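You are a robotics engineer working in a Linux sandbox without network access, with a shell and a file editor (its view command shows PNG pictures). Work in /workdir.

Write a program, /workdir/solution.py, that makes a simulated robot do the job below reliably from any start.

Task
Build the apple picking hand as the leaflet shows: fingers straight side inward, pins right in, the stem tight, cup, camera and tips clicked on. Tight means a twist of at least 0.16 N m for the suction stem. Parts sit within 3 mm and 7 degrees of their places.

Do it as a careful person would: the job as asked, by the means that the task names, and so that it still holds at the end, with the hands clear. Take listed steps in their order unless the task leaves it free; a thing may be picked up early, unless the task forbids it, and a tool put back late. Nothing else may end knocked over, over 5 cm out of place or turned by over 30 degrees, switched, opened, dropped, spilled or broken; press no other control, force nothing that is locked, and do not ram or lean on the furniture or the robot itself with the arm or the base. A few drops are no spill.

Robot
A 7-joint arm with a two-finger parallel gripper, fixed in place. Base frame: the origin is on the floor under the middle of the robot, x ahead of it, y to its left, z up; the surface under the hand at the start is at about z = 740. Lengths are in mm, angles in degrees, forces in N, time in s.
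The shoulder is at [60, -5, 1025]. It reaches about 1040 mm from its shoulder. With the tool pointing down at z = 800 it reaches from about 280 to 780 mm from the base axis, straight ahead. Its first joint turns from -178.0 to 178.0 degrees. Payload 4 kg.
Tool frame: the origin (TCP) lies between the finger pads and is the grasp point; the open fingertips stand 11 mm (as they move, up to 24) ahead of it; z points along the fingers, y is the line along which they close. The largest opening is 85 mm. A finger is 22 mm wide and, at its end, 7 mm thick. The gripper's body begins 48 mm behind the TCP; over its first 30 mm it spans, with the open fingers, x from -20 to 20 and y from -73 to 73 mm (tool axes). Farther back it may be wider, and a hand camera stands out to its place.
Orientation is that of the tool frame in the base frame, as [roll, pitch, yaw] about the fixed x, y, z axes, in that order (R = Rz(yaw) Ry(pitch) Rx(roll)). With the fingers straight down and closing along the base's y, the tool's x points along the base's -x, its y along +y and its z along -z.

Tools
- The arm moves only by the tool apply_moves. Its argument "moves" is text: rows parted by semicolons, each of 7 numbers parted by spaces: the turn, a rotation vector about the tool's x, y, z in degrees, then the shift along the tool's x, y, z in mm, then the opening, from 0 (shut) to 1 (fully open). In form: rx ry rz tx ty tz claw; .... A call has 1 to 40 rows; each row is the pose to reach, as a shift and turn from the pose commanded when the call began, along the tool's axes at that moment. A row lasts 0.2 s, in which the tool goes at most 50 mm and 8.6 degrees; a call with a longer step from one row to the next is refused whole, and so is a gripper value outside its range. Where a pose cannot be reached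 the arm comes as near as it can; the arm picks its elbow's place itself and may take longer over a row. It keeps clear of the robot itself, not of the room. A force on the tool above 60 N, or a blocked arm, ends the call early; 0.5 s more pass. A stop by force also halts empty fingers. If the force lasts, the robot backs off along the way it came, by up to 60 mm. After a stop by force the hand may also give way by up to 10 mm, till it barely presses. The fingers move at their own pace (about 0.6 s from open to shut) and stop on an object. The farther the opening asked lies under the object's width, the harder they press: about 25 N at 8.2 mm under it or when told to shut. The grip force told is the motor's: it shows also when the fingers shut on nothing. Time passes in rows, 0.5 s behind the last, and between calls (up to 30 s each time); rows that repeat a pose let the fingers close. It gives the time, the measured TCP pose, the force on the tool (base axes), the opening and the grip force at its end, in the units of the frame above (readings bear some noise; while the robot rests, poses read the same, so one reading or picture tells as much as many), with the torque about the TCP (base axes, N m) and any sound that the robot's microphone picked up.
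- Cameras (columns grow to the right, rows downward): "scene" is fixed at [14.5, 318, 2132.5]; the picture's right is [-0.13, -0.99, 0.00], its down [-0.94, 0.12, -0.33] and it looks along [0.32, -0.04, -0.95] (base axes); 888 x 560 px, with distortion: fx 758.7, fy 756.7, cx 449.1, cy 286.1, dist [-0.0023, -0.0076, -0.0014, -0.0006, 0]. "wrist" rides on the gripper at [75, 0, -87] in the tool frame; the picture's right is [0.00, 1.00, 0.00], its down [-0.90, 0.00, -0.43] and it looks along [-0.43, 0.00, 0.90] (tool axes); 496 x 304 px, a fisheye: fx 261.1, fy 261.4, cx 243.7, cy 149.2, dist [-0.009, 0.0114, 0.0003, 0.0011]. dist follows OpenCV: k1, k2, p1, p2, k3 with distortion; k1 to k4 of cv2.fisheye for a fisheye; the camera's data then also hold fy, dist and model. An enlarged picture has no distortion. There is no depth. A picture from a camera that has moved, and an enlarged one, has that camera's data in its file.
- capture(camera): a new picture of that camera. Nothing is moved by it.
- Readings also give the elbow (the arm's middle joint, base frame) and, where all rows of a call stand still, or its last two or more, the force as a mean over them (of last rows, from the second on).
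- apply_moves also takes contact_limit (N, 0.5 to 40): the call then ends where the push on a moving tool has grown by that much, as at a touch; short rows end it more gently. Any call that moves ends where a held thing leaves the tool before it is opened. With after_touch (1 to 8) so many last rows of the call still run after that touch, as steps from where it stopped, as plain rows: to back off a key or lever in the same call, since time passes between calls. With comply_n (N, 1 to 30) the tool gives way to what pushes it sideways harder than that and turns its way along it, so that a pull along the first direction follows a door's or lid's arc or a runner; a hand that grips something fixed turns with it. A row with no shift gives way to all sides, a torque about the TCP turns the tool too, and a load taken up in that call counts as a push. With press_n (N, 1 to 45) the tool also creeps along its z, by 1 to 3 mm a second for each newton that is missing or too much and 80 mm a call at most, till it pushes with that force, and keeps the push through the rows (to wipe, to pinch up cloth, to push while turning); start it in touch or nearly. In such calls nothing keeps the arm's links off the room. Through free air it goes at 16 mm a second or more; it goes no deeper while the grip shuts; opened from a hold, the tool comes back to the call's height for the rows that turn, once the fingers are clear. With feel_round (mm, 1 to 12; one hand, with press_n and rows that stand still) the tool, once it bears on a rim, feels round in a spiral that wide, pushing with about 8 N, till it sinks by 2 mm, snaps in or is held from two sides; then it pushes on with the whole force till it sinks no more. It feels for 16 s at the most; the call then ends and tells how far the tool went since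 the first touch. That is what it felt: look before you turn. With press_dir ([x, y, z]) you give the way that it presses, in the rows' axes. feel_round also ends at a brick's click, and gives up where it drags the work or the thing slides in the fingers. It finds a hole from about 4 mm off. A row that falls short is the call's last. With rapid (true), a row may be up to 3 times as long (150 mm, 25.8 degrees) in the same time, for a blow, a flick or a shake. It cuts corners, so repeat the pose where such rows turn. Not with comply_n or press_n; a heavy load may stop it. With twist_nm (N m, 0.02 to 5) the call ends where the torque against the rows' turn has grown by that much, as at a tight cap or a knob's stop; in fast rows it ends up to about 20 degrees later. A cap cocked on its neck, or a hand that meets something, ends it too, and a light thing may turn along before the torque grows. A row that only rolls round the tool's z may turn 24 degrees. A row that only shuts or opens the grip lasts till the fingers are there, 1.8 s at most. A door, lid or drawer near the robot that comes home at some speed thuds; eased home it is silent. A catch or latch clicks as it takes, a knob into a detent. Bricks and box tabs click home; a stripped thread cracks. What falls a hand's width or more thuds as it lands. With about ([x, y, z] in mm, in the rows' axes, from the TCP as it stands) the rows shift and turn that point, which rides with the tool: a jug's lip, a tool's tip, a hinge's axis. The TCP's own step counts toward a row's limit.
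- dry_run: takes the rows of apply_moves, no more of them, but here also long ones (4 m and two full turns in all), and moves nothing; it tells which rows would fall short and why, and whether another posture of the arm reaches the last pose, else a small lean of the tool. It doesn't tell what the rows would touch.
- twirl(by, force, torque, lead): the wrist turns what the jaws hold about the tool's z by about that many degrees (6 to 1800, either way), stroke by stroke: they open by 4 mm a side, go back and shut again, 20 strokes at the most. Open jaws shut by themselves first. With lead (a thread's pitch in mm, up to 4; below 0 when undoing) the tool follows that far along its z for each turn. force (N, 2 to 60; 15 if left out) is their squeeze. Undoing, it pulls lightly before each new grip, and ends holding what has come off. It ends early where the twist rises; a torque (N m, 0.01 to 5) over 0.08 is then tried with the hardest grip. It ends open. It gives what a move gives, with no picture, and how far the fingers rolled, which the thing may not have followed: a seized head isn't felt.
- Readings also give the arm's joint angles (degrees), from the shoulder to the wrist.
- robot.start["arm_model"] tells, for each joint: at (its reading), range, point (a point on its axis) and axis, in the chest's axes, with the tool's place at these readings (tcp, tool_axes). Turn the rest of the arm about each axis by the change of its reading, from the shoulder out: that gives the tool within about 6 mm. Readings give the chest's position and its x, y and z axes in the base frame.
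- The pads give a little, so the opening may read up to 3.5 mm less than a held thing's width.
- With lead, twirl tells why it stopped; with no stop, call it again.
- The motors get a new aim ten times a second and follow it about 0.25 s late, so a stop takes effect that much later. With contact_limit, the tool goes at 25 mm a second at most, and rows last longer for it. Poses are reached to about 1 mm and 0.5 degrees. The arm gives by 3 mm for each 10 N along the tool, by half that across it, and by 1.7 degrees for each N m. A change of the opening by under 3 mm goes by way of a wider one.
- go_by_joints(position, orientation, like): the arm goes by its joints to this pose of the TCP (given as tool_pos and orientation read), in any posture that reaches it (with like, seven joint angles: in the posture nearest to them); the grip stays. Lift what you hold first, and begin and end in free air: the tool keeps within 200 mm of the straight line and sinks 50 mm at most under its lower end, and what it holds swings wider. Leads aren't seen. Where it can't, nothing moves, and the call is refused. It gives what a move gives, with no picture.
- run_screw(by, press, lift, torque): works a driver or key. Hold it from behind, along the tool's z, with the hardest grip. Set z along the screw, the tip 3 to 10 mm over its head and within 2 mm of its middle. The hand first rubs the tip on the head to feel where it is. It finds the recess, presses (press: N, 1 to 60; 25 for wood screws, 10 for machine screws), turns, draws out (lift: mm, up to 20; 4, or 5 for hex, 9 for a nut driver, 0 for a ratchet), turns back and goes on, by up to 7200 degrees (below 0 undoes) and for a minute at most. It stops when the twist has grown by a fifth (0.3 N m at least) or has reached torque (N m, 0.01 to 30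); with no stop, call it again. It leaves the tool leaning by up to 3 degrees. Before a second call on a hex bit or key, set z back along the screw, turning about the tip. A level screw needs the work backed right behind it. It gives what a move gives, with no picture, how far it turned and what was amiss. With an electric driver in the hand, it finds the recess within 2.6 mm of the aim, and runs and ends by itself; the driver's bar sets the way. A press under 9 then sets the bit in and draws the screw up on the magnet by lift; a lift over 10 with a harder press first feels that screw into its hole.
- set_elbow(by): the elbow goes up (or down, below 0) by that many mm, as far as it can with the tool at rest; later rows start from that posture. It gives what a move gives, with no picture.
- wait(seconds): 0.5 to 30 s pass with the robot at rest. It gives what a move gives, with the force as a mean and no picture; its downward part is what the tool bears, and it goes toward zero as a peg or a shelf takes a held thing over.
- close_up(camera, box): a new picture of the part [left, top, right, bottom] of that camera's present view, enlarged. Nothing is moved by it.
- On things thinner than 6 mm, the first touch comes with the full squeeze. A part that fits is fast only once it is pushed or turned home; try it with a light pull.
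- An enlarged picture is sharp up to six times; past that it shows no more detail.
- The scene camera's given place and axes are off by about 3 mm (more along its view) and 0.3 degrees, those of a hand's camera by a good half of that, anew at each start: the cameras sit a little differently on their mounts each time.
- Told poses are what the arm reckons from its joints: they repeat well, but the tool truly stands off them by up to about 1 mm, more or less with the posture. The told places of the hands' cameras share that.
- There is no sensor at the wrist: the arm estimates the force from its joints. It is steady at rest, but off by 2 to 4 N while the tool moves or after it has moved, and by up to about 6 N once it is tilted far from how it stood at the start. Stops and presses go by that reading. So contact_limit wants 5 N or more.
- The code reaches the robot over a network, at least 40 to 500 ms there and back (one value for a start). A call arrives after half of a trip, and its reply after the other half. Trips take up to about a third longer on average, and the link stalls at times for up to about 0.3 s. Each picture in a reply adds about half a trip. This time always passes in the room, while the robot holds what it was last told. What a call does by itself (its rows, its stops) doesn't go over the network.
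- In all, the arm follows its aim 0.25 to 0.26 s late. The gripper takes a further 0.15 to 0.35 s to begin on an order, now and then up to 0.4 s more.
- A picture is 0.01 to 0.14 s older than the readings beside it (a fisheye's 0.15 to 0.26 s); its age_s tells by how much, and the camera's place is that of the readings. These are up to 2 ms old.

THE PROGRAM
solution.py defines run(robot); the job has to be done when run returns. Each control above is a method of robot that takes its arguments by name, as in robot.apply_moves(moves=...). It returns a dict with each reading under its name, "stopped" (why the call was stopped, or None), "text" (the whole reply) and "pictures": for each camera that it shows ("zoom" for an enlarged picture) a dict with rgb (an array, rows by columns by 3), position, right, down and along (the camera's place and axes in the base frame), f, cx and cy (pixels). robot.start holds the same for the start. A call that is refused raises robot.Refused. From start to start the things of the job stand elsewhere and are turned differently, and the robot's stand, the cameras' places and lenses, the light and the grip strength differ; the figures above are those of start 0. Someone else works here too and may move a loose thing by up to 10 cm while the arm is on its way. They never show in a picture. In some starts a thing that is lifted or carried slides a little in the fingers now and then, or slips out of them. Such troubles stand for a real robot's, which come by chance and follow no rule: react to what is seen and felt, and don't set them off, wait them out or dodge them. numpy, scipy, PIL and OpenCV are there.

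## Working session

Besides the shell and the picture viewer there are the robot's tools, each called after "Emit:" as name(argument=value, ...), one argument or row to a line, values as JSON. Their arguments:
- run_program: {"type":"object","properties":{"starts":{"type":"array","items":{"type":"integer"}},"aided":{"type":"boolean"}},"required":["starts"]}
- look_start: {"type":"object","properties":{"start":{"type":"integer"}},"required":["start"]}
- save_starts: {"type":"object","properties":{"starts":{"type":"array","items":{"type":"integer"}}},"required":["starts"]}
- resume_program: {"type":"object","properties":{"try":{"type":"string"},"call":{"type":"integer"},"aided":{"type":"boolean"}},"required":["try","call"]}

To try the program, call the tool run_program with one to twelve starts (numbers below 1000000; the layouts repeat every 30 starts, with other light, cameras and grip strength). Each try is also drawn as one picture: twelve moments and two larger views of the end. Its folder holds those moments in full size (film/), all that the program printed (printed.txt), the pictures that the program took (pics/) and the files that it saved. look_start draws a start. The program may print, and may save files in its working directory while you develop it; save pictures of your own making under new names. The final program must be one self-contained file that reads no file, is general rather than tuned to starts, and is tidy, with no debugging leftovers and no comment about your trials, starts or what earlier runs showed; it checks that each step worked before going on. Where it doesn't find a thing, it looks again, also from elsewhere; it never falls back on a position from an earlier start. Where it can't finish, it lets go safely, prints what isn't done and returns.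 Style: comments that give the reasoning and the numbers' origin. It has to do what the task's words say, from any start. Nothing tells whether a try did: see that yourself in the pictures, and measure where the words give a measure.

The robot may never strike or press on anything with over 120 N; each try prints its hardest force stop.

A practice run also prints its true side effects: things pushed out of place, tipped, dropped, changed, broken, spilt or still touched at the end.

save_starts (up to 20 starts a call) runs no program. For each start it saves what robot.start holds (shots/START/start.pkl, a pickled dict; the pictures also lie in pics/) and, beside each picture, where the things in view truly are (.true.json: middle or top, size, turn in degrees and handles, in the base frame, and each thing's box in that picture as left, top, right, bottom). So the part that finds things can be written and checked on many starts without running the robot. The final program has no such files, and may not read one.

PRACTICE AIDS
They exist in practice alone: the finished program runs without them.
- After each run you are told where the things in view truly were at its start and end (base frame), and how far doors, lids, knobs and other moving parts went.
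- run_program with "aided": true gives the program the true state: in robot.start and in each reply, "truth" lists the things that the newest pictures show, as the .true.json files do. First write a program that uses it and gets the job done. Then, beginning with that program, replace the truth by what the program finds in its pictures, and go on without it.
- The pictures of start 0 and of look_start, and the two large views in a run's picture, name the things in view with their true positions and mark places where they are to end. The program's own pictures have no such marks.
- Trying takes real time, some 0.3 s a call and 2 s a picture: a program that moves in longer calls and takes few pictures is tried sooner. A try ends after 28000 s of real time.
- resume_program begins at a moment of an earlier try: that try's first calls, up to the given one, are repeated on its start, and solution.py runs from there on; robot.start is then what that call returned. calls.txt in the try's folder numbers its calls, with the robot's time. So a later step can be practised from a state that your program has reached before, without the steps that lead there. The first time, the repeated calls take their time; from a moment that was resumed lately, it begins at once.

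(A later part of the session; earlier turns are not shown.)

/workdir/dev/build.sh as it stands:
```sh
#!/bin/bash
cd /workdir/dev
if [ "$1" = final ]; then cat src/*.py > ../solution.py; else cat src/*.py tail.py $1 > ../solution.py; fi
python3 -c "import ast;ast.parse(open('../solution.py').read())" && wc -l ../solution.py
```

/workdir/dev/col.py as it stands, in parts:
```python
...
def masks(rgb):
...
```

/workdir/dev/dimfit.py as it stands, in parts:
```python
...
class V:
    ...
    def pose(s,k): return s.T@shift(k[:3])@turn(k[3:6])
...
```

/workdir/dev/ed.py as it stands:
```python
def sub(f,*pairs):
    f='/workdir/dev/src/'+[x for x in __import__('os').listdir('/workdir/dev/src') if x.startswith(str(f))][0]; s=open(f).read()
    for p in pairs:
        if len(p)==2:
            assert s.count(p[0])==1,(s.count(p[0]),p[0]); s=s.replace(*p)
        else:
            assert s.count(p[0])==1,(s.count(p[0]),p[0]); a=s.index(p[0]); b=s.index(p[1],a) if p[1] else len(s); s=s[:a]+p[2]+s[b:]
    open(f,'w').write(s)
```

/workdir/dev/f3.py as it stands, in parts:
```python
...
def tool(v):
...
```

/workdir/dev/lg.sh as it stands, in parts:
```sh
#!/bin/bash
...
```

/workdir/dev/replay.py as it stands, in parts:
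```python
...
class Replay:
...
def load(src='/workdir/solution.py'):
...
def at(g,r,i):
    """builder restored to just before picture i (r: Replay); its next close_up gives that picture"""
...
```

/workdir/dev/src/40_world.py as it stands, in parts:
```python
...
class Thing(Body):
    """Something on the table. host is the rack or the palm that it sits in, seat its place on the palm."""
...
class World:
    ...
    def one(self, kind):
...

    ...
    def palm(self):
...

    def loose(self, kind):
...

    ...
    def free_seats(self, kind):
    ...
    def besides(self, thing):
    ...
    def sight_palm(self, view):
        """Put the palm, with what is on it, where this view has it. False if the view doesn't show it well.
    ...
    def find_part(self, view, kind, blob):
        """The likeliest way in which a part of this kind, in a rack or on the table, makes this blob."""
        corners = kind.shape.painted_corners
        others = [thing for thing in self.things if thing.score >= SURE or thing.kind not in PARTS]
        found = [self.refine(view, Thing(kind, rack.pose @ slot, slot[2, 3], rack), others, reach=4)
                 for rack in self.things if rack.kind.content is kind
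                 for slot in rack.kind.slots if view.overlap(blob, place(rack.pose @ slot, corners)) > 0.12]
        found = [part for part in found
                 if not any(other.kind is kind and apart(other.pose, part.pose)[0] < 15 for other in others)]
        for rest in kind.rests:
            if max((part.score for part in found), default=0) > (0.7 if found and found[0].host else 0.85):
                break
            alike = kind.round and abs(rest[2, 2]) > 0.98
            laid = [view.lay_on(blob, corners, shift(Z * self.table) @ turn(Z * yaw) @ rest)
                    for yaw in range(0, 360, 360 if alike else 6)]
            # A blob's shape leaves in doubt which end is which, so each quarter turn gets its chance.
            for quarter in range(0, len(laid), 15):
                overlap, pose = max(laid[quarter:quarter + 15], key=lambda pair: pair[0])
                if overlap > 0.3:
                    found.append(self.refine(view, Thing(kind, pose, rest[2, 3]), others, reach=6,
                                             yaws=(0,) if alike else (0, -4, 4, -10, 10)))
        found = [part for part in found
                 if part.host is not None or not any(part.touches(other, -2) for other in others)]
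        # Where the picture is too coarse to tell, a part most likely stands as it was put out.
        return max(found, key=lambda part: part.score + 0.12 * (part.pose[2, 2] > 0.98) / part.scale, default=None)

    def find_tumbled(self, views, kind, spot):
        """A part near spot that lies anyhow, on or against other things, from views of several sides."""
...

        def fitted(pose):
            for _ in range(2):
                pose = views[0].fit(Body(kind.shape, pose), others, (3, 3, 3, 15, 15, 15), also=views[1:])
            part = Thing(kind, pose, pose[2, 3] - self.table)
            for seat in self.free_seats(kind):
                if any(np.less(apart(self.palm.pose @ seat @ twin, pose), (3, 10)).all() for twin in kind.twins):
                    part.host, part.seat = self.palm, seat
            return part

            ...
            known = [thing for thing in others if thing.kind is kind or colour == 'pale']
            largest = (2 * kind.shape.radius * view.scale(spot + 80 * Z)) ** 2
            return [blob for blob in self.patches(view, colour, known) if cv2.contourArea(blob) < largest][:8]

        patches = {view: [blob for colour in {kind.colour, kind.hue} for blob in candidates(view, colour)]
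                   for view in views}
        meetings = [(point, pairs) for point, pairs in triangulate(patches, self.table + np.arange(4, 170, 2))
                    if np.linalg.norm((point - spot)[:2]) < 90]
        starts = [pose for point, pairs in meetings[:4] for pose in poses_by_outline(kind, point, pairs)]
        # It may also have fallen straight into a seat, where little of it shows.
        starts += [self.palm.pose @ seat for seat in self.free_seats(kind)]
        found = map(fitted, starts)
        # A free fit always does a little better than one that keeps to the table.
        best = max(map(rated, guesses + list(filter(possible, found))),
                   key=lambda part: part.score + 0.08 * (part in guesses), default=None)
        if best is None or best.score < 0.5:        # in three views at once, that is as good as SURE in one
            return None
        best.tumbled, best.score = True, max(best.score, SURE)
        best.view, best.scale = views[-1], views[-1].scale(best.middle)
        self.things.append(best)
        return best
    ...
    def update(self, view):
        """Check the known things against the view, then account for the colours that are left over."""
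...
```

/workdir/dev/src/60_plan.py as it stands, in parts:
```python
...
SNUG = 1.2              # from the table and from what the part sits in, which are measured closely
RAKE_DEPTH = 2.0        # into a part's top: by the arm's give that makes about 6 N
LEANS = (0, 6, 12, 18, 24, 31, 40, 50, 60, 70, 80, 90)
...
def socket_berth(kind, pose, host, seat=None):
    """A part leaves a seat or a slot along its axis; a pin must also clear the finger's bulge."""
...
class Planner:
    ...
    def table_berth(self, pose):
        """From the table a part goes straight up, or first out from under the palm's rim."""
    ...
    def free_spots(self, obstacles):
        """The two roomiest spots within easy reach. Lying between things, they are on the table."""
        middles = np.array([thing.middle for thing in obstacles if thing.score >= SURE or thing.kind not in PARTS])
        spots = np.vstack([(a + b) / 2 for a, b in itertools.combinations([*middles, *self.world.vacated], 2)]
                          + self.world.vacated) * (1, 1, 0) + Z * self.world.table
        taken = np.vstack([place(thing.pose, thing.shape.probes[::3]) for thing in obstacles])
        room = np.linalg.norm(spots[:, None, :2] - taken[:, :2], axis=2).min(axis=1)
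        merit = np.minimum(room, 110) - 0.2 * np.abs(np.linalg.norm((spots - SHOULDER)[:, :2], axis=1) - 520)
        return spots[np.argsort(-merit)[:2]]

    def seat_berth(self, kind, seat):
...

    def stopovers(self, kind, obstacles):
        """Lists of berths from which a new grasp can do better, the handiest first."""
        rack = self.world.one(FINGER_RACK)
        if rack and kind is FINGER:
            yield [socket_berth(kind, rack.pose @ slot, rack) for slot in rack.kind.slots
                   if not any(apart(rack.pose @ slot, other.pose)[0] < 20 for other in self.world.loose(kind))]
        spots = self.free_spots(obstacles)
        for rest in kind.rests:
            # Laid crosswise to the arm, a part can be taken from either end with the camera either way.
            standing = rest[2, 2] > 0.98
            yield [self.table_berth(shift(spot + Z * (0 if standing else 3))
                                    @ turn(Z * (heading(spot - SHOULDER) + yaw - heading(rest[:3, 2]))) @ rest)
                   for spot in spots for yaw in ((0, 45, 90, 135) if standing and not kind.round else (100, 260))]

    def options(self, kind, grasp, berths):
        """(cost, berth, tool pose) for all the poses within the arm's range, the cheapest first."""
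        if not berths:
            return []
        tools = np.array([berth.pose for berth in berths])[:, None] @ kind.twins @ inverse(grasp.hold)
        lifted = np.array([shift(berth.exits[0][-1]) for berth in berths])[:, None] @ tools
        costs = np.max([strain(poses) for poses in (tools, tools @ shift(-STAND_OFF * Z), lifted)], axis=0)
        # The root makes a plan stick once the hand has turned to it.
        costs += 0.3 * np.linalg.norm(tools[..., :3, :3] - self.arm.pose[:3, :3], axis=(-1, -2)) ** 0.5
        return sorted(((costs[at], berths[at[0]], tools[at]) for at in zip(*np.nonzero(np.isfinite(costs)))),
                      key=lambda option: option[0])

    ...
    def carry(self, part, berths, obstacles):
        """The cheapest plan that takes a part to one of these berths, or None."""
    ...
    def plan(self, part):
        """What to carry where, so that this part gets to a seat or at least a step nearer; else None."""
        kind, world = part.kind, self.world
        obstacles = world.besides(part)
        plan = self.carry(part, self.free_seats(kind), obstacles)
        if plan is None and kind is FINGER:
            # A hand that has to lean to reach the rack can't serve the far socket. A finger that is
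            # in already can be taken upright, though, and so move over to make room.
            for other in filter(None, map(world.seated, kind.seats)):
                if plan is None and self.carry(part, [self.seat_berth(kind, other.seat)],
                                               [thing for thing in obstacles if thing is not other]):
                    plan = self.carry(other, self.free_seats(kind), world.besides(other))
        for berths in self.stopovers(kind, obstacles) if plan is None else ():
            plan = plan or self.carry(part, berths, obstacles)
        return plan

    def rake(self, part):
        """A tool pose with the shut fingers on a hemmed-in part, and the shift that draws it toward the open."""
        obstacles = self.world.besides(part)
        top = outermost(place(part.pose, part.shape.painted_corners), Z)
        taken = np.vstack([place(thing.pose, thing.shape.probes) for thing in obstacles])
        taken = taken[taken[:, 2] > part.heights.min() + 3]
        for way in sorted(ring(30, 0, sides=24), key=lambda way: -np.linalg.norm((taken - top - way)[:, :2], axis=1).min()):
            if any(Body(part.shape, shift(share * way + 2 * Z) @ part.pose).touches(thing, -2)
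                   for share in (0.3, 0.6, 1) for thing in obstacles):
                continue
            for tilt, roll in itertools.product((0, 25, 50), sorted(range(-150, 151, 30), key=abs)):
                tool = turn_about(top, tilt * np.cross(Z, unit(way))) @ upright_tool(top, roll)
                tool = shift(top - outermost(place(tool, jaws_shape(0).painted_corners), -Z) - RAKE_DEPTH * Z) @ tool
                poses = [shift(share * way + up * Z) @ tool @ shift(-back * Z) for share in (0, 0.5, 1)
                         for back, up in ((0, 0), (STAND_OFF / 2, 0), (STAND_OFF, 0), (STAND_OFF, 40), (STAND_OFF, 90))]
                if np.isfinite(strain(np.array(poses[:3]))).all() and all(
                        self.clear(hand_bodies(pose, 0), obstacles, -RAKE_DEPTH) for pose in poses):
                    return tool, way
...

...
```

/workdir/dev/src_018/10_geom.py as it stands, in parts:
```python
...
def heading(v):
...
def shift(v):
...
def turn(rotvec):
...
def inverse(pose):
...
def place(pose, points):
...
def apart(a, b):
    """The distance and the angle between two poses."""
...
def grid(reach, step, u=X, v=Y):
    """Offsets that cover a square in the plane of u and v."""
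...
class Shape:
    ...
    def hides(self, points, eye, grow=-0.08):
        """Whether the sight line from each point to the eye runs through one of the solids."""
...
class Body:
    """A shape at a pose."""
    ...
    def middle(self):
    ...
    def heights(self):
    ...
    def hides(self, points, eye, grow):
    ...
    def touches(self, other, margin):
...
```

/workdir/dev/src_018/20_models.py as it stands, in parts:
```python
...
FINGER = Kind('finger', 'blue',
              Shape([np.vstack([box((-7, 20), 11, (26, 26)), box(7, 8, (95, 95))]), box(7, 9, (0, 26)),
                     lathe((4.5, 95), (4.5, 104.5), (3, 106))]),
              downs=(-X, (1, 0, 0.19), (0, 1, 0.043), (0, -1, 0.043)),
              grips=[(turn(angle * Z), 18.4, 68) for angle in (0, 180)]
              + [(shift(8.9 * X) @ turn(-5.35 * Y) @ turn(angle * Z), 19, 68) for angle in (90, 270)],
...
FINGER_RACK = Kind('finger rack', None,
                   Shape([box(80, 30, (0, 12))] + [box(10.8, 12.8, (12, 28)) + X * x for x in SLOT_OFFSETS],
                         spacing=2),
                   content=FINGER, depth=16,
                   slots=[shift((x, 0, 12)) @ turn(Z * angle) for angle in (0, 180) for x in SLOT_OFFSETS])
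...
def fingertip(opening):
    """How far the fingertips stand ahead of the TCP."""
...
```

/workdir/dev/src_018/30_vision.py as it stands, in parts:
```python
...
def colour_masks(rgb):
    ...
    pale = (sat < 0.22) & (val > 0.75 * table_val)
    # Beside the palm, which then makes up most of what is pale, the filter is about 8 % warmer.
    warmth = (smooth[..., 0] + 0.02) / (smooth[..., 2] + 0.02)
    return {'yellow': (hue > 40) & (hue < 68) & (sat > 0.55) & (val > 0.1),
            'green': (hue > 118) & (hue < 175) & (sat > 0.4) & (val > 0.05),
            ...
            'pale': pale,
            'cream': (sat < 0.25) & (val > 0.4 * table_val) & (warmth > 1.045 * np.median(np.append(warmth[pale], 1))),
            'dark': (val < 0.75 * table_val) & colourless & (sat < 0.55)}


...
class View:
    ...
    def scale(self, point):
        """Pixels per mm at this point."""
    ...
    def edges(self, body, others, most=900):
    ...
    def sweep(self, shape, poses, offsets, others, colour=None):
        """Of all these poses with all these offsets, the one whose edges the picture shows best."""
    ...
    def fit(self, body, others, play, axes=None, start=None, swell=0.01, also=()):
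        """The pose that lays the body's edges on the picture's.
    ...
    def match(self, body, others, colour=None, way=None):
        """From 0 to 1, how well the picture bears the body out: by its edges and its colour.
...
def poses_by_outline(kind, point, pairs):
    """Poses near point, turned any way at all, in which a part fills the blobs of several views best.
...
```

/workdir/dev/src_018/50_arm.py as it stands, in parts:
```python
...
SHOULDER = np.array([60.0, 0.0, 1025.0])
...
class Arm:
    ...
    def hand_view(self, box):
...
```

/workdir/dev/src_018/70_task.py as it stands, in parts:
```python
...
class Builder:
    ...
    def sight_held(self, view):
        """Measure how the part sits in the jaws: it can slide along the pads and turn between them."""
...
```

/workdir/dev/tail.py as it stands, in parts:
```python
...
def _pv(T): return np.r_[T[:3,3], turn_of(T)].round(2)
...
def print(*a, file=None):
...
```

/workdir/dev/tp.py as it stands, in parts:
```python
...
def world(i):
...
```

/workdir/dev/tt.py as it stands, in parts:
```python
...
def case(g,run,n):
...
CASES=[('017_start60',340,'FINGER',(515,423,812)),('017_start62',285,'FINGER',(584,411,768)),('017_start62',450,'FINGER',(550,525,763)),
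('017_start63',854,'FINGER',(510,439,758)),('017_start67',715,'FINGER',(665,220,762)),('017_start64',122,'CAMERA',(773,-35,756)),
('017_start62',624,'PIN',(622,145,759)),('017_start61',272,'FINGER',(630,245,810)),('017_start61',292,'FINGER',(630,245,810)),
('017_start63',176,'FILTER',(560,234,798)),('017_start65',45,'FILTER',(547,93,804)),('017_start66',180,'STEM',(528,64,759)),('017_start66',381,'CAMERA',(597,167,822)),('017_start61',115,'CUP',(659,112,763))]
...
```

View /workdir/pics/m.png

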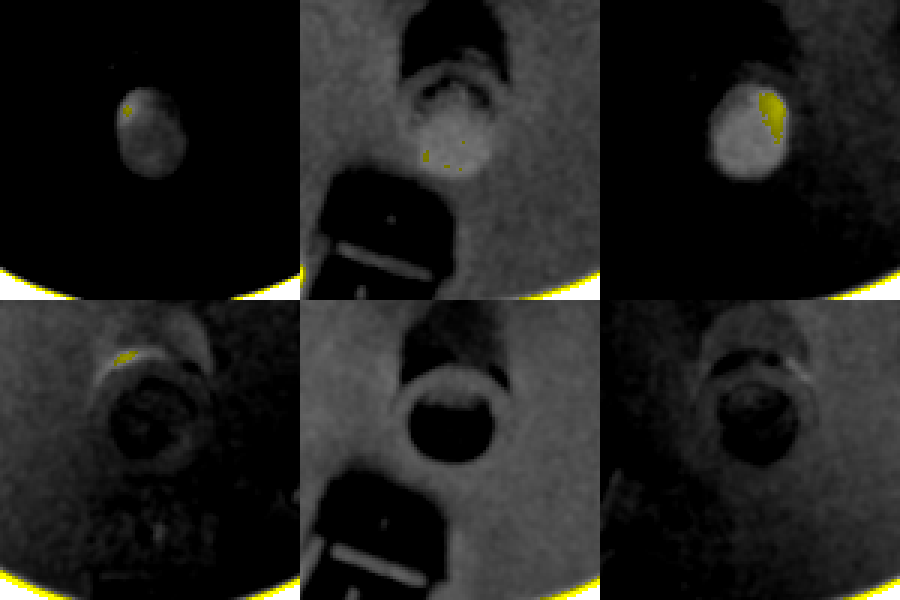

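```bash
cd /workdir/dev; cat > t9.py <<'E'
from tt import *
import cv2,re,glob
g=load(); F=g['FILTER']; Body=g['Body']; shift=g['shift']; grid=g['grid']
def local(v,sig):
    s=cv2.GaussianBlur(v.rgb,(0,0),0.8).astype(np.float32)/255; warm=(s[...,0]+.02)/(s[...,2]+.02); pale=v.masks['pale'].astype(np.float32)
    k=(sig,sig); ref=cv2.blur(warm*pale,k)/(cv2.blur(pale,k)+1e-6)
    hsv=cv2.cvtColor(s,cv2.COLOR_RGB2HSV)
    return v.masks['cream']|(v.masks['pale']&(warm>1.04*ref))
def insp(v,w,hue):
    others=[t for t in w.things if t.kind is not F]; w.sight_palm(v)
    home=Body(F.shape,w.palm.pose@F.seats[0]); a,b_,axis=home.pose[:3,:3].T; res=[]
    for outs in (np.arange(-1,2,0.7),np.arange(2,15,0.7)):
        start=v.sweep(F.shape,[shift(axis*o)@home.pose for o in outs],grid(1.6,0.4,a,b_),others,hue)
        p=v.fit(home,others,(1.5,1.5,5,1.5,1.5,1.5),home.pose,start,swell=2)
        m=[v.match(Body(F.shape,p),others,h) for h in (None,hue)]; res.append((np.mean(m),*m,(p-home.pose)[2,3]))
    return '%.2f (%.2f %.2f) %5.1f'%max(res)
for d in sorted(glob.glob('/workdir/runs/01[5-8]*')):
    run=d.split('/')[-1]; n=None; hit=None
    for l in open(d+'/log.txt'):
        if l.startswith('  '): n=int(l.split()[0])
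        if l.startswith('INSPECT air'): hit=n; break
    if not hit: continue
    r=Replay(run); b=at(g,r,hit); del g['_B'][1:]; v=b.arm.hand_view(g['NEAR']); s=v.scale(b.world.palm.middle)
    v.masks['l']=local(v,int(60*s))
    print(run,hit,insp(v,b.world,'cream'),'|',insp(v,b.world,'l'),flush=True)
for run,n in (('018_start71',35),('018_start63',35),('017_start63',176),('017_start65',45)):
    b,views=case(g,run,n)
    for v in views:
        v.masks['l']=local(v,int(60*v.scale(b.world.palm.middle))); print(run,insp(v,b.world,'cream'),'|',insp(v,b.world,'l'),v.scale(b.world.palm.middle).round(1),s.round(1))
E
python3 t9.py
```

```text
015_start1 30 0.63 (0.54 0.73)  -0.9 | 0.64 (0.54 0.74)  -0.9
015_start10 27 0.92 (0.89 0.94)  -0.4 | 0.92 (0.89 0.94)  -0.4
015_start11 30 0.59 (0.49 0.70)   0.6 | 0.61 (0.51 0.72)   0.5
015_start12 30 0.86 (0.84 0.88)   0.0 | 0.83 (0.81 0.85)   0.0
015_start13 46 0.90 (0.86 0.93)  -0.2 | 0.89 (0.86 0.92)  -0.2
015_start14 27 0.86 (0.82 0.91)   0.2 | 0.86 (0.82 0.91)   0.2
015_start2 28 0.75 (0.68 0.82)  -0.3 | 0.75 (0.68 0.82)  -0.3
015_start4 27 0.82 (0.77 0.88)   0.3 | 0.81 (0.77 0.85)   0.3
015_start7 28 0.73 (0.65 0.81)  -0.2 | 0.81 (0.76 0.86)  -0.3
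015_start9 27 0.75 (0.68 0.82)  -0.0 | 0.75 (0.68 0.82)  -0.0
016_start31 30 0.81 (0.78 0.84)  -0.4 | 0.82 (0.78 0.86)  -0.4
016_start32 37 0.79 (0.78 0.80)  -0.1 | 0.77 (0.73 0.82)  -0.1
016_start33 36 0.66 (0.57 0.74)  -0.1 | 0.64 (0.54 0.74)  -0.2
016_start34 27 0.83 (0.78 0.89)  -0.2 | 0.81 (0.76 0.87)  -0.2
016_start35 27 0.76 (0.70 0.82)   0.1 | 0.79 (0.72 0.85)   0.1
016_start36 27 0.66 (0.56 0.75)   0.6 | 0.66 (0.56 0.75)   0.5
016_start37 28 0.79 (0.73 0.84)  -0.2 | 0.79 (0.73 0.84)  -0.2
016_start38 30 0.76 (0.72 0.79)  -0.6 | 0.77 (0.72 0.81)  -0.6
016_start39 27 0.74 (0.68 0.81)  -0.4 | 0.75 (0.68 0.82)  -0.4
016_start40 27 0.73 (0.68 0.78)  -0.8 | 0.77 (0.70 0.84)  -0.8
016_start41 30 0.81 (0.75 0.87)  -0.1 | 0.75 (0.68 0.82)  -0.3
016_start43 28 0.88 (0.90 0.87)   0.3 | 0.92 (0.90 0.95)   0.3
017_start61 27 0.75 (0.68 0.82)  -0.4 | 0.75 (0.68 0.82)  -0.4Traceback (most recent call last):
  File "/workdir/dev/t9.py", line 20, in <module>
    if l.startswith('  '): n=int(l.split()[0])
                             ~~~^^^^^^^^^^^^^^
ValueError: invalid literal for int() with base 10: 'File'
```

```bash
cd /workdir/dev; sed -i "s/if l.startswith('  '): n=/if re.match(r'  \\\\d',l): n=/; s/01\[5-8\]\*/01[7-8]*/" t9.py; grep -n "re.match" t9.py; python3 t9.py
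```

```text
20:        if re.match(r'  \d',l): n=int(l.split()[0])
017_start61 27 0.75 (0.68 0.82)  -0.4 | 0.75 (0.68 0.82)  -0.4
017_start64 34 0.64 (0.56 0.72)   0.7 | 0.65 (0.56 0.74)   0.7
017_start66 157 0.97 (0.97 0.97)  -0.2 | 0.97 (0.97 0.97)  -0.2
018_start60 87 0.97 (0.97 0.96)  -0.5 | 0.97 (0.97 0.96)  -0.5
018_start62 67 0.80 (0.78 0.81)  -0.3 | 0.80 (0.78 0.81)  -0.3
018_start66 85 0.76 (0.69 0.83)  -1.2 | 0.76 (0.69 0.83)  -1.2
018_start68 30 0.60 (0.54 0.66)  -0.1 | 0.58 (0.51 0.65)  -0.0
018_start69 62 0.78 (0.73 0.83)  -0.5 | 0.79 (0.73 0.84)  -0.2
018_start70 27 0.80 (0.74 0.86)   0.4 | 0.80 (0.74 0.86)   0.4
018_start71 0.50 (0.85 0.15)   0.7 | 0.90 (0.87 0.93)   0.7 1.6 2.7
018_start71 0.45 (0.70 0.19)  -0.2 | 0.70 (0.70 0.70)  -0.1 1.6 2.7
018_start71 0.60 (0.78 0.41)  -0.3 | 0.76 (0.69 0.83)  -1.2 1.6 2.7
018_start63 0.27 (0.54 0.00)  -1.3 | 0.27 (0.54 0.00)  -1.3 1.6 2.7
018_start63 0.26 (0.52 0.00)  -5.4 | 0.26 (0.52 0.00)  -5.4 1.6 2.7
018_start63 0.31 (0.61 0.00)  -4.4 | 0.31 (0.61 0.00)  -4.4 1.6 2.7
017_start63 0.24 (0.48 0.00)  -5.5 | 0.24 (0.48 0.00)  -5.5 1.6 2.7
017_start63 0.24 (0.48 0.00)  -4.8 | 0.24 (0.48 0.00)  -4.8 1.6 2.7
017_start63 0.39 (0.77 0.00)  -1.5 | 0.39 (0.77 0.00)  -1.5 1.6 2.7
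017_start65 0.27 (0.54 0.00)  -1.5 | 0.27 (0.54 0.00)  -1.5 1.6 2.7
017_start65 0.26 (0.52 0.00)  -5.0 | 0.26 (0.52 0.00)  -5.0 1.6 2.7
017_start65 0.36 (0.71 0.00)  -1.6 | 0.36 (0.71 0.00)  -1.6 1.6 2.7
```

```bash
cd /workdir/dev; cat > e2.py <<'E'
from ed import sub
sub(30,
("""    # Beside the palm, which then makes up most of what is pale, the filter is about 8 % warmer.
    warmth = (smooth[..., 0] + 0.02) / (smooth[..., 2] + 0.02)
""","""    # The filter is about 8 % warmer than the palm around it; in the hand's shadow both are bluer.
    warmth = (smooth[..., 0] + 0.02) / (smooth[..., 2] + 0.02)
    around = cv2.blur(warmth * pale, (120, 120)) / (cv2.blur(np.float32(pale), (120, 120)) + 1e-6)
    cream = (sat < 0.25) & (val > 0.4 * table_val) & (warmth > 1.045 * np.median(np.append(warmth[pale], 1)))
"""),
("""            'cream': (sat""","""            'dark'""","""            'cream': cream | (pale & (warmth > 1.04 * around)),
"""))
sub(40,
("""        def fitted(pose):
""","""            part = Thing(kind, pose, pose[2, 3]""","""        def fitted(pose, play):
            for _ in range(2):
                pose = views[0].fit(Body(kind.shape, pose), others, np.repeat(play, 3), also=views[1:])
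"""),
("""        starts = [pose for point""","""        # A free fit""","""        found = [fitted(pose, (3, 15)) for point, pairs in meetings[:4]
                 for pose in poses_by_outline(kind, point, pairs)]
        # It may also have fallen straight into a seat, where little of it shows.
        found += [fitted(self.palm.pose @ seat, (0.5, 0.7)) for seat in self.free_seats(kind)]
"""))
E
python3 e2.py; ./build.sh; python3 t6.py | grep start; python3 tt.py
```

```text
2142 ../solution.py
018_start71 (np.float64(0.7934115577894348), array([-0.09,  0.05, 31.36]), True) 3s
018_start63 None 3s
0 017_start60 FINGER None 7s
1 017_start62 FINGER ('0.91', array([-5., -0., -2.]), array([-0.99,  0.16,  0.  ])) 6s
2 017_start62 FINGER ('0.93', array([ 0., -0.,  1.]), array([-0.94, -0.02, -0.35])) 6s
3 017_start63 FINGER ('0.91', array([ 0., -0.,  0.]), array([-0.85,  0.46, -0.24])) 6s
4 017_start67 FINGER ('0.95', array([ 1.,  1., -1.]), array([-0.86, -0.37, -0.35])) 6s
5 017_start64 CAMERA ('0.60', array([ 4.,  1., -0.]), array([-0.92,  0.27, -0.29])) 2s
6 017_start62 PIN ('0.84', array([ 0., -0., -0.]), array([-0.64, -0.77,  0.01])) 2s
7 017_start61 FINGER ('0.86', array([ 4., -8., 32.]), array([0.52, 0.06, 0.85])) 4s
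8 017_start61 FINGER ('0.85', array([ 4., -8., 33.]), array([0.52, 0.06, 0.85])) 3s
9 017_start63 FILTER ('0.77', array([ 2.,  2., -0.]), array([ 0.86, -0.5 , -0.03])) 2s
10 017_start65 FILTER ('0.83', array([ 0., -0., -0.]), array([ 0.01, -0.01,  1.  ])) 2s
11 017_start66 STEM ('0.70', array([-4., -2.,  7.]), array([-0.67, -0.74, -0.08])) 2s
12 017_start66 CAMERA ('0.86', array([-1., -1., -4.]), array([0.05, 0.34, 0.94])) 7s
13 017_start61 CUP ('0.90', array([-0.,  1.,  0.]), array([ 0.48,  0.  , -0.88])) 3s
```

```bash
cd /workdir/dev; cat src_018/*.py tail.py > /tmp/old.py; cat > t10.py <<'E'
from tt import *
g=load('/tmp/old.py')
for k in (0,7):
    run,n,kind,true=CASES[k]; b,views=case(g,run,n)
    p=b.world.find_tumbled(views,g[kind],np.array([true[0]+15,true[1]-10,760.])); print(k,p and (p.score,p.middle-true))
E
python3 t10.py; P="FAULT|SAY|RAKE|PLAN|PUT" ./lg.sh 018_start69 | grep -n finger | cut -c1-150 | head -50
```

```text
0 None
7 (np.float64(0.8611271156423453), array([ 4.05, -8.1 , 32.48]))
5:20 SAY the air filter slipped out of the fingers.
27:128 SAY the camera slipped out of the fingers.
49:256 PLAN finger [697.64 380.31 750.93 1.13 -1.3 -96.72] tilt 18 roll 53 cost 0.0 0.8 open 34.4 hold [-21.58 0. 90.4 0. 162. 0. ] t
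50:259 PLAN finger [692.88 384.18 751.16 0.39 2.39 -96.42] tilt 19 roll 52 cost 0.0 0.9 open 34.4 hold [-21.58 0. 90.4 0. 162. 0. ] t
51:263 PUT finger tilt 17 roll -21 at [597.31 210.29 883.15] open 34.4 palm
52:263 FAULT finger [684. 351. 992.]
53:266 SAY the finger slipped out of the fingers.
54:271 PLAN finger [679.17 331.41 750.55 -44.61 101.5 -98.23] tilt 27 roll -70 cost 4.0 1.3 open 22 hold [-8.92 -0. 14.33 46.72 46.72
55:274 PLAN finger [679.64 331.29 750.65 -44.37 101.63 -98.1 ] tilt 27 roll -70 cost 4.6 0.9 open 22 hold [-15.92 -0. 14.33 46.72 46.
56:277 PLAN finger [679.78 331.28 750.95 -44.28 101.88 -97.78] tilt 27 roll -70 cost 4.6 0.9 open 22 hold [-15.92 -0. 14.33 46.72 46.
57:281 PUT finger tilt 27 roll -99 at [507.03 316.86 774.12] open 30 None
58:283 PUT finger tilt 25 roll -99 at [506.14 318.69 775.24] open 30 None
59:285 PUT finger tilt 25 roll -99 at [506.12 318.66 775.23] open 30 None
60:292 PLAN finger [ 502.79 323.23 750.55 -25.9 113.79 -109.42] tilt 31 roll -84 cost 1.5 1.4 open 27 hold [-62.17 -8.86 59.29 89.43 
61:295 PLAN finger [ 501.88 323.67 750.81 -28.65 114.59 -110.22] tilt 12 roll 95 cost 1.2 0.7 open 35 hold [ 77.15 8.86 33.64 78.63 -
62:299 PLAN finger [ 501.64 323.07 750.57 -28.17 114.1 -110.3 ] tilt 2 roll 94 cost 1.2 0.2 open 35 hold [ 78.17 8.86 18.21 71.73 -65
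63:302 PLAN finger [ 502.05 323.06 750.96 -27.72 114.45 -109.76] tilt 12 roll 95 cost 1.2 0.3 open 35 hold [ 77.15 8.86 33.64 78.63 -
64:305 PLAN finger [ 502.06 323.07 750.54 -27.9 114.1 -110.27] tilt 1 roll 94 cost 1.2 0.2 open 35 hold [ 78.17 8.86 18.21 71.73 -65.
65:308 SAY the looks at the finger do not agree.
66:311 PLAN finger [ 502.02 322.77 750.99 -27.17 114.49 -109.52] tilt 12 roll 95 cost 1.2 0.3 open 35 hold [ 77.15 8.86 33.64 78.63 -
67:314 PLAN finger [ 501.95 323.05 750.53 -27.68 114.07 -110.16] tilt 11 roll 95 cost 1.2 0.2 open 35 hold [ 77.15 8.86 33.64 78.63 -
68:318 PUT finger tilt 12 roll 93 at [538.9 248.86 770.25] open 35 None
69:320 PUT finger tilt 12 roll 93 at [538.84 248.84 770.2 ] open 35 None
70:327 PLAN finger [ 504.35 322.78 751.01 -25.66 115.37 -110.33] tilt 12 roll 93 cost 1.2 0.3 open 35 hold [ 77.15 8.86 33.64 78.63 -
71:330 PLAN finger [ 504.29 322.93 750.61 -26.15 115.07 -110.93] tilt 12 roll 93 cost 1.2 0.2 open 35 hold [ 77.15 8.86 33.64 78.63 -
72:334 PUT finger tilt 12 roll 94 at [533.42 239.32 770.28] open 35 None
73:336 PUT finger tilt 12 roll 94 at [533.62 239.03 770.16] open 35 None
74:343 PLAN finger [ 497.89 314.1 751.02 -25.58 115.31 -110.21] tilt 12 roll 94 cost 1.2 0.3 open 35 hold [ 77.15 8.86 33.64 78.63 -7
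75:346 PLAN finger [ 497.87 314.39 750.6 -26.28 115.01 -110.93] tilt 12 roll 94 cost 1.2 0.2 open 35 hold [ 77.15 8.86 33.64 78.63 -7
76:350 PUT finger tilt 12 roll 94 at [539.27 248.27 769.67] open 35 None
77:352 PUT finger tilt 12 roll 94 at [539.47 248.13 769.67] open 35 None
78:359 PLAN finger [ 502.13 322.53 751.01 -26.48 114.82 -109.8 ] tilt 32 roll -85 cost 3.0 1.7 open 35 hold [-59.83 -8.86 59.29 89.43
79:363 PLAN finger [ 501.98 323.08 750.79 -28.46 114.97 -110.66] tilt 12 roll 94 cost 1.2 0.7 open 35 hold [ 77.15 8.86 33.64 78.63 -
80:367 PLAN finger [ 502.09 322.64 750.58 -27.72 114.55 -110.7 ] tilt 12 roll 94 cost 1.2 0.2 open 35 hold [ 77.15 8.86 33.64 78.63 -
81:371 PUT finger tilt 12 roll 94 at [539.15 248.46 769.7 ] open 35 None
82:373 PUT finger tilt 12 roll 94 at [539.55 247.93 769.65] open 35 None
83:380 PLAN finger [ 504.31 322.72 751.11 -25.78 115.44 -110.18] tilt 12 roll 94 cost 1.2 0.3 open 35 hold [ 77.15 8.86 33.64 78.63 -
84:383 PLAN finger [ 504.57 322.77 750.51 -26.34 114.88 -111.05] tilt 1 roll 93 cost 1.2 0.2 open 35 hold [ 78.17 8.86 18.21 71.73 -6
85:386 PLAN finger [ 504.21 322.53 750.96 -26.37 115.26 -110.53] tilt 12 roll 94 cost 1.2 0.3 open 35 hold [ 77.15 8.86 33.64 78.63 -
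86:389 PLAN finger [ 504.24 322.67 750.5 -26.62 114.9 -111.06] tilt 11 roll 94 cost 1.2 0.2 open 35 hold [ 77.15 8.86 33.64 78.63 -72
87:393 PUT finger tilt 12 roll 94 at [539.44 247.99 770.06] open 35 None
88:395 PUT finger tilt 12 roll 94 at [539.66 247.85 769.97] open 35 None
89:402 PLAN finger [ 503.8 322.41 750.96 -26.03 114.99 -110.07] tilt 12 roll 94 cost 1.2 0.3 open 35 hold [ 77.15 8.86 33.64 78.63 -7
90:405 PLAN finger [ 503.42 322.59 750.48 -26.73 114.63 -110.87] tilt 1 roll 93 cost 1.2 0.2 open 35 hold [ 78.17 8.86 18.21 71.73 -6
91:408 PLAN finger [ 503.86 322.5 750.94 -26.52 115.07 -110.33] tilt 12 roll 94 cost 1.2 0.3 open 35 hold [ 77.15 8.86 33.64 78.63 -7
92:411 PLAN finger [ 503.49 322.59 750.58 -26.9 114.74 -110.8 ] tilt 11 roll 94 cost 1.2 0.2 open 35 hold [ 77.15 8.86 33.64 78.63 -7
93:415 PUT finger tilt 12 roll 94 at [539.55 247.81 769.84] open 35 None
94:417 PUT finger tilt 12 roll 93 at [539.54 247.86 769.76] open 35 None
95:424 PLAN finger [ 504.6 323.32 750.97 -25.79 115.2 -110.25] tilt 12 roll 94 cost 1.2 0.3 open 35 hold [ 77.15 8.86 33.64 78.63 -72
96:427 PLAN finger [ 504.43 323.41 750.58 -26.25 114.88 -110.84] tilt 11 roll 94 cost 1.2 0.2 open 35 hold [ 77.15 8.86 33.64 78.63 -
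```

```bash
cd /workdir/dev; cat > e3.py <<'E'
from ed import sub
sub(60,
("RAKE_DEPTH = 2.0        # into a part's top: by the arm's give that makes about 6 N","RAKE_DEPTH = 3.5        # into a part's top: by the give of the arm and the pads that makes about 7 N"),
('''        """The two roomiest''','''        middles =''','''        """The three roomiest spots within easy reach. Lying between things, they are on the table."""
'''),
("""        return spots[np.argsort(-merit)[:2]]
""","""        chosen = []
        for spot in spots[np.argsort(-merit)]:
            if all(np.linalg.norm(spot - other) > 80 for other in chosen):
                chosen.append(spot)
        return chosen[:3]
"""),
("""    def stopovers(self""","""        for rest in kind.rests:""","""    def free_slots(self, kind):
        \"\"\"Fingers can't stand on the table, but they can in their rack.\"\"\"
        rack = self.world.one(FINGER_RACK)
        poses = [rack.pose @ slot for slot in rack.kind.slots] if rack and kind is FINGER else []
        return [socket_berth(kind, pose, rack) for pose in poses
                if all(apart(pose, other.pose)[0] > 20 for other in self.world.loose(kind))]

    def stopovers(self, kind, obstacles):
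        \"\"\"Lists of berths from which a new grasp can do better, the handiest first.\"\"\"
        yield self.free_slots(kind)
"""),
("""        for rest in kind.rests:
""","""    def options(""","""        for rest, spot in itertools.product(kind.rests, self.free_spots(obstacles)):
            # Laid crosswise to the arm, a part can be taken from either end with the camera either way.
            standing = rest[2, 2] > 0.98
            poses = [shift(spot + Z * (0 if standing else 3))
                     @ turn(Z * (heading(spot - SHOULDER) + yaw - heading(rest[:3, 2]))) @ rest
                     for yaw in ((0, 45, 90, 135) if standing and not kind.round else (100, 260))]
            yield [self.table_berth(pose) for pose in poses
                   if not any(Body(kind.shape, pose).touches(thing, 10) for thing in obstacles)]

"""),
("""        for berths in self.stopovers(kind, obstacles) if plan is None else ():
""","""        for way in sorted(""","""        return plan or self.detour(part, obstacles)

    def detour(self, part, obstacles):
        \"\"\"A plan that lays a part anew, if it can be had so that the next grasp gets it further.\"\"\"
        kind, fallback = part.kind, None
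        for berths in self.stopovers(kind, obstacles):
            berths = [berth for berth in berths if sum(apart(berth.pose, part.pose)) > 40]
            while plan := self.carry(part, berths, obstacles):
                laid = Thing(kind, plan.goal.pose, 0.0)
                laid.pose = shift(Z * (self.world.table - laid.heights.min())) @ laid.pose
                if plan.goal.host or self.carry(laid, self.free_seats(kind) + self.free_slots(kind), obstacles):
                    return plan
                fallback, berths = fallback or plan, [berth for berth in berths if berth is not plan.goal]
        return fallback

    def rake(self, part):
        \"\"\"A tool pose with the shut fingers on a hemmed-in part, and the shift that draws it toward the open.\"\"\"
        obstacles, corners = self.world.besides(part), part.shape.painted_corners
        plumb = place(part.pose, (corners.min(0) + corners.max(0)) / 2) + Z * np.arange(0, 60, 0.5)[:, None]
        top = plumb[part.hides(plumb, plumb[-1] + 100 * Z, grow=0).argmin()]
        taken = np.vstack([place(thing.pose, thing.shape.probes) for thing in obstacles])
        taken = taken[taken[:, 2] > part.heights.min() - 1]
"""))
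E
python3 e3.py; ./build.sh; python3 tn.py; cat > t11.py <<'E'
from tt import *
g=load()
for run,n,kind in [('018_start69',274,'FINGER'),('018_start69',330,'FINGER')]:
    r=Replay(run); b=at(g,r,min(i for i in r.zoom if i>=n)); del g['_B'][1:]; t=time.time()
    part=[p for p in b.world.loose(g[kind]) if p.host is None][0]
    for k in range(4):
        t=time.time(); p=b.planner.plan(part); print(part.middle.round(),part.pose[:3,2],'->',p and (p.goal.host and p.goal.host.kind.name),'%.0fs'%(time.time()-t),flush=True)
        if not p or p.goal.host: break
        part.pose=p.goal.pose; part.pose=g['shift']((0,0,b.world.table-part.heights.min()))@part.pose
E
python3 t11.py
```

```text
2163 ../solution.py
017_start66 PIN [636.  25. 746.] tilt 0 roll 0 [21.21 21.21  0.  ] 0s
017_start62 FILTER [562. 476. 745.] tilt 0 roll -29 [-30.   0.   0.] 0s
017_start62 PIN [621. 144. 752.] [-0.5  -0.7   0.51] NO ROOM 0s
017_start60 FILTER [563. 209. 745.] tilt 0 roll 0 [-30.   0.   0.] 0s
017_start63 FILTER [561. 237. 799.] tilt 50 roll 59 [-28.98   7.76   0.  ] 0s
017_start65 FILTER [547.  93. 804.] tilt 25 roll 30 [-25.98 -15.     0.  ] 0s
[713. 291. 749.] [ 0.73 -0.68 -0.04] -> None 7s
[465. 356. 749.] [-0.71  0.7  -0.04] -> palm 1s
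[522. 272. 749.] [ 0.44 -0.9  -0.04] -> None 6s
[465. 356. 749.] [-0.71  0.7  -0.04] -> palm 1s
```

```bash
cd /workdir/dev; W=150 ./lg.sh 018_start62 219 232; cat > t12.py <<'E'
from tt import *
import cv2,itertools
g=load(); globals().update({k:g[k] for k in 'Body shift turn inverse grid fingertip Z apart _pv'.split()})
r=Replay('018_start62'); b=at(g,r,226); v=b.arm.hand_view(g['NEAR']); kind=b.kind; tool=b.arm.pose
taken=Body(kind.shape,tool@b.grasp.hold); pads=tool@shift(Z*(fingertip(b.grasp.width)-8)); others=[t for t in b.world.things if t.seat is not None]
res=[]
for angle,reach in itertools.product(range(-30,31,3),(1.6,14)):
    poses=[pads@turn((lean,angle,0))@inverse(pads)@taken.pose for lean in (0,-2,2)]
    start=v.sweep(kind.shape,poses,grid(reach,0.8,tool[:3,0],tool[:3,2]),others,kind.hue)
    body=Body(kind.shape,v.fit(taken,others,(2,.3,3,1.5,15,.7),pads,start,swell=2))
    m=[v.match(body,others,kind.hue,way) for way in (None,tool[:3,0])]
    res.append((sum(m),m,_pv(inverse(pads)@body.pose@inverse(taken.pose)@pads),body))
res.sort(key=lambda x:-x[0])
for x in res[:8]: print(np.round(x[1],2),x[2])
ims=[]
for body in (taken,b.sight_held(v),res[0][3]):
    im=v.rgb.copy(); q=np.round(v.edges(body,others,2000).pixels).astype(int); im[q[:,1],q[:,0]]=(0,255,0); ims.append(cv2.resize(im[80:430,150:350],None,fx=2,fy=2))
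cv2.imwrite('/workdir/pics/m.png',np.hstack(ims)[...,::-1])
E
python3 t12.py
```

```text
 219 mv{15} t 520.5 [600.9 466.4 893.1] F [-0.3 0.2 2.7] w 34.0/0 
 220 pic wrist 104
UPDATE rack:0.95 nger:0.93 nger:0.72 tip:0.98 | n 18
PLAN finger [601.99 485.65 751.52 2.11 1.57 -91.13] tilt 14 roll 47 cost 0.0 0.3 open 34.4 hold [-14.38 0. 92.24 0. 168. 0. ] to palm
 221 mv{2} t 522.8 [601.0 464.3 893.0] F [0.1 0.0 1.0] w 34.0/0 
 222 mv{12 cl: 9.0} t 526.1 [601.0 476.5 844.3] F [0.2 1.4 1.5] w 34.0/0 
 223 mv{2} t 527.5 [601.0 476.5 844.5] F [0.2 -0.4 1.8] w 18.4/25 
 224 mv{5} t 529.2 [600.8 476.1 868.3] F [0.3 0.1 0.1] w 17.2/26 
PUT finger tilt 12 roll 103 at [625.63 165.65 884.31] open 34.4 palm
 225 mv{17} t 533.3 [625.1 165.8 977.0] F [0.2 -0.4 1.7] w 17.2/26 
 226 pic wrist 144
HELD finger moved [ 1.36 0.09 3.07 0.02 -3.26 0.14] foot [-2.85 0.03 2.15] match 0.44
PALM True [600.03 209.58 791.27 0. -0. -0.06] seen 0.73 match 0.81
PUT finger tilt 15 roll 104 at [627.13 162.33 886.72] open 34.4 palm
 227 mv{2} t 536.6 [627.4 162.5 979.9] F [1.1 -0.5 2.1] w 17.2/26 
 228 pic wrist 144
HELD finger moved [-0.13 0.15 -0.04 -0.03 -0.41 0.13] foot [-0.69 0.16 -0.16] match 0.48
PALM True [600.17 209.45 791.26 0. -0. -0.1 ] seen 0.77 match 0.83
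PUT finger tilt 15 roll 104 at [627.11 162.12 886.68] open 34.4 palm
 229 mv{6} t 540.7 [627.0 162.0 920.2] F [-1.8 1.9 2.3] w 17.2/26 
 230 mv{3 cl: 9.0} t 542.0 [627.1 162.1 912.5] F [0.6 2.4 1.5] w 17.2/26 
 231 mv{12 cl: 7.0} t 544.3 [627.0 162.8 898.6] F [1.7 0.9 2.8] w 17.2/26 CONTACT 9
 232 mv{8 press_n: 14.0} t 546.6 [627.3 162.7 897.3] F [-2.3 -0.2 13.6] w 17.2/26 
[0.58 0.64] [  6.81  -0.39   8.28  -0.09 -27.86  -0.27]
[0.59 0.62] [ 1.36  0.09  3.07  0.02 -3.26  0.14]
[0.59 0.61] [ 1.34  0.1   3.11 -0.03 -3.26  0.21]
[0.59 0.61] [ 1.42  0.09  2.98 -0.03 -3.26  0.19]
[0.66 0.5 ] [  1.25   0.35   2.23   0.93 -18.99   0.09]
[0.63 0.44] [  1.98  -0.05   2.66   0.33 -19.92   0.  ]
[0.58 0.49] [-0.1   0.11  0.89 -0.09 -1.55  0.08]
[0.58 0.49] [ 0.06  0.15  0.85 -0.06 -1.63  0.06]
```

View /workdir/pics/m.png

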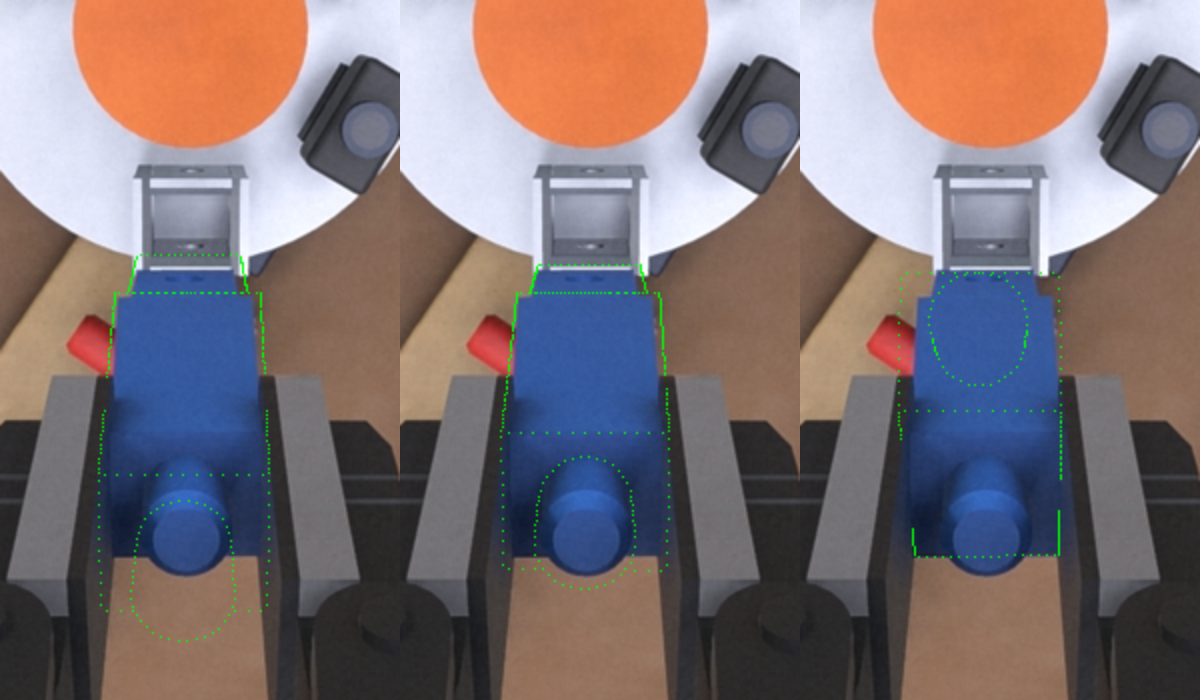

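```bash
cd /workdir/dev; sed -n 1,5p t12.py > t13.py; cat >> t13.py <<'E'
res=[]
for angle,z in itertools.product(range(-12,13,2),range(0,22,2)):
    poses=[pads@shift(Z*z)@turn((0,angle,0))@inverse(pads)@taken.pose]
    start=v.sweep(kind.shape,poses,np.arange(-12,12,.3)[:,None]*tool[:3,0],others,kind.hue)
    body=Body(kind.shape,v.fit(Body(kind.shape,start),others,(2,.3,3,1.5,15,.7),pads,swell=2))
    m=[v.match(body,others,kind.hue,way) for way in (None,tool[:3,0])]
    res.append((sum(m),m,_pv(inverse(pads)@body.pose@inverse(taken.pose)@pads),body,angle,z))
res.sort(key=lambda x:-x[0])
for x in res[:10]: print(np.round(x[1],2),x[2],x[4:], '%.2f'%v.match(x[3],others))
ims=[]
for x in res[:3]:
    im=v.rgb.copy(); q=np.round(v.edges(x[3],others,2000).pixels).astype(int); im[q[:,1],q[:,0]]=(0,255,0); ims.append(cv2.resize(im[150:430,150:350],None,fx=2,fy=2))
cv2.imwrite('/workdir/pics/m.png',np.hstack(ims)[...,::-1])
E
python3 t13.py; grep -h "^HELD" /workdir/runs/01[4-8]*/log.txt | tr -s ' ' | awk '{m=$NF; if (m<0.6) print}' | cut -c1-120 | sort | awk 'NR%3==0' | head -40
```

```text
[0.88 0.99] [-4.03 -0.05 11.47  0.54 -3.   -0.05] (-12, 10) 0.78
[0.87 0.99] [-4.29 -0.05 11.87  0.54 -2.98 -0.03] (-10, 10) 0.77
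[0.87 0.99] [-3.67 -0.05 10.89  0.53 -3.03 -0.04] (-12, 8) 0.77
[0.88 0.98] [-4.38 -0.05 12.03  0.54 -2.97 -0.02] (-4, 12) 0.77
[0.85 0.96] [-5.3  -0.06 13.69  0.55 -2.32 -0.05] (-2, 14) 0.75
[0.84 0.95] [-4.41 -0.05 12.35  0.54 -2.44 -0.06] (-2, 12) 0.75
[0.83 0.94] [-3.63 -0.05 11.14  0.52 -2.53 -0.08] (-8, 10) 0.74
[0.84 0.91] [-2.84 -0.04  9.61  0.51 -3.13 -0.02] (-10, 8) 0.73
[0.82 0.93] [-3.21 -0.04 10.51  0.5  -2.57 -0.05] (-4, 10) 0.73
[0.87 0.88] [-5.17 -0.06 13.24  0.54 -2.9  -0.03] (-4, 14) 0.75
HELD camera moved [-0.13 -0.09 -0.04 0.05 0.24 -0.03] foot [-0.13 -0.09 0.02] match 0.52
HELD finger moved [ 0.05 0.19 0.02 -0.61 0.49 -0.01] foot [0.7 1.01 0.16] match 0.55
HELD finger moved [ 0.28 -0.45 2.03 -0.12 -0.79 -0.32] foot [-0.78 -0.21 1.82] match 0.43
HELD finger moved [-0.04 -0.19 0.01 0.18 -0.47 -0.2 ] foot [-0.69 -0.38 -0.15] match 0.55
HELD finger moved [-0.13 -0.06 -0.03 0.06 -1.01 -0.04] foot [-1.52 -0.13 -0.31] match 0.45
HELD finger moved [-1.38 -0.41 -0.25 -0.9 4.78 0.12] foot [4.95 0.78 0.1 ] match 0.47
HELD pin moved [ -1.24 0.15 -0.7 -0.12 -14.29 0.11] foot [-6.06 0.27 10.55] match 0.47
HELD pin moved [ 0.01 0.03 0.02 -0.03 0.13 0.05] foot [ 0.05 0.08 -0.08] match 0.56
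HELD pin moved [ 0.03 -0.05 0.02 0.03 0.36 -0.08] foot [ 0.12 -0.11 -0.25] match 0.59
HELD pin moved [ 0.06 -0.04 0.04 0.03 0.04 -0.08] foot [ 0.08 -0.11 0.01] match 0.54
HELD pin moved [ 0.08 0. 0.05 0.01 0.12 -0.04] foot [ 0.11 -0.03 -0.04] match 0.57
HELD pin moved [ 0.13 -0.09 0.05 0.14 -0.2 -0.15] foot [ 0.04 -0.25 0.18] match 0.49
HELD pin moved [ 0.15 0.05 0.05 -0.05 -0.09 -0.03] foot [0.13 0.07 0. ] match 0.56
HELD pin moved [ 0.18 -0.02 0.08 0.02 -0.12 -0.04] foot [ 0.15 -0.05 0.16] match 0.59
HELD pin moved [ 0.21 -0.04 0.07 0.03 -0.18 -0.09] foot [ 0.16 -0.11 0.21] match 0.54
HELD pin moved [ 0.26 0. 0.12 -0. -0.12 0.01] foot [0.23 0.01 0.21] match 0.42
HELD pin moved [ 0.45 0.14 1.72 -0.27 -19.67 0.12] foot [-10.64 0.36 12.27] match 0.56
HELD pin moved [-0. 0.02 0.01 -0.05 -0.2 0.07] foot [-0.08 0.09 0.14] match 0.57
HELD pin moved [-0.08 -0.07 0. 0.03 0.4 -0.01] foot [ 0.05 -0.08 -0.28] match 0.45
HELD pin moved [-0.11 0.07 -0.04 -0.01 0.41 -0.09] foot [-0.11 0.11 0.15] match 0.57
HELD pin moved [-0.14 0.13 -0.04 -0.13 -0.13 0.15] foot [-0.2 0.29 0.05] match 0.48
HELD pin moved [-0.16 0. -0.05 -0. 0.11 0. ] foot [-0.13 0.01 -0.13] match 0.49
HELD pin moved [-0.19 0.09 -0.05 -0.03 0.37 0.07] foot [-0.08 0.15 -0.32] match 0.55
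HELD pin moved [-0.26 -0.04 -0.11 0. -0.9 -0.09] foot [-0.45 0.03 -0.85] match 0.58
HELD pin moved [-0.34 0.03 -0.1 -0.01 -0.06 0.09] foot [-0.35 0.11 -0.05] match 0.56
HELD pin moved [-0.59 0.07 -0.15 -0.05 1.1 0.21] foot [-0.4 0.26 -1.08] match 0.51
HELD suction stem moved [ 0.01 -0.06 0.04 -0. 0.07 0.01] foot [ 0.03 -0.06 0.04] match 0.57
HELD suction stem moved [ 0.23 -0.04 0.07 -0.08 0.24 -0.01] foot [ 0.27 -0.03 0.07] match 0.45
HELD suction stem moved [-0.61 0.21 -1.59 0.51 -0.09 0.01] foot [-0.63 0.11 -1.59] match 0.50
```

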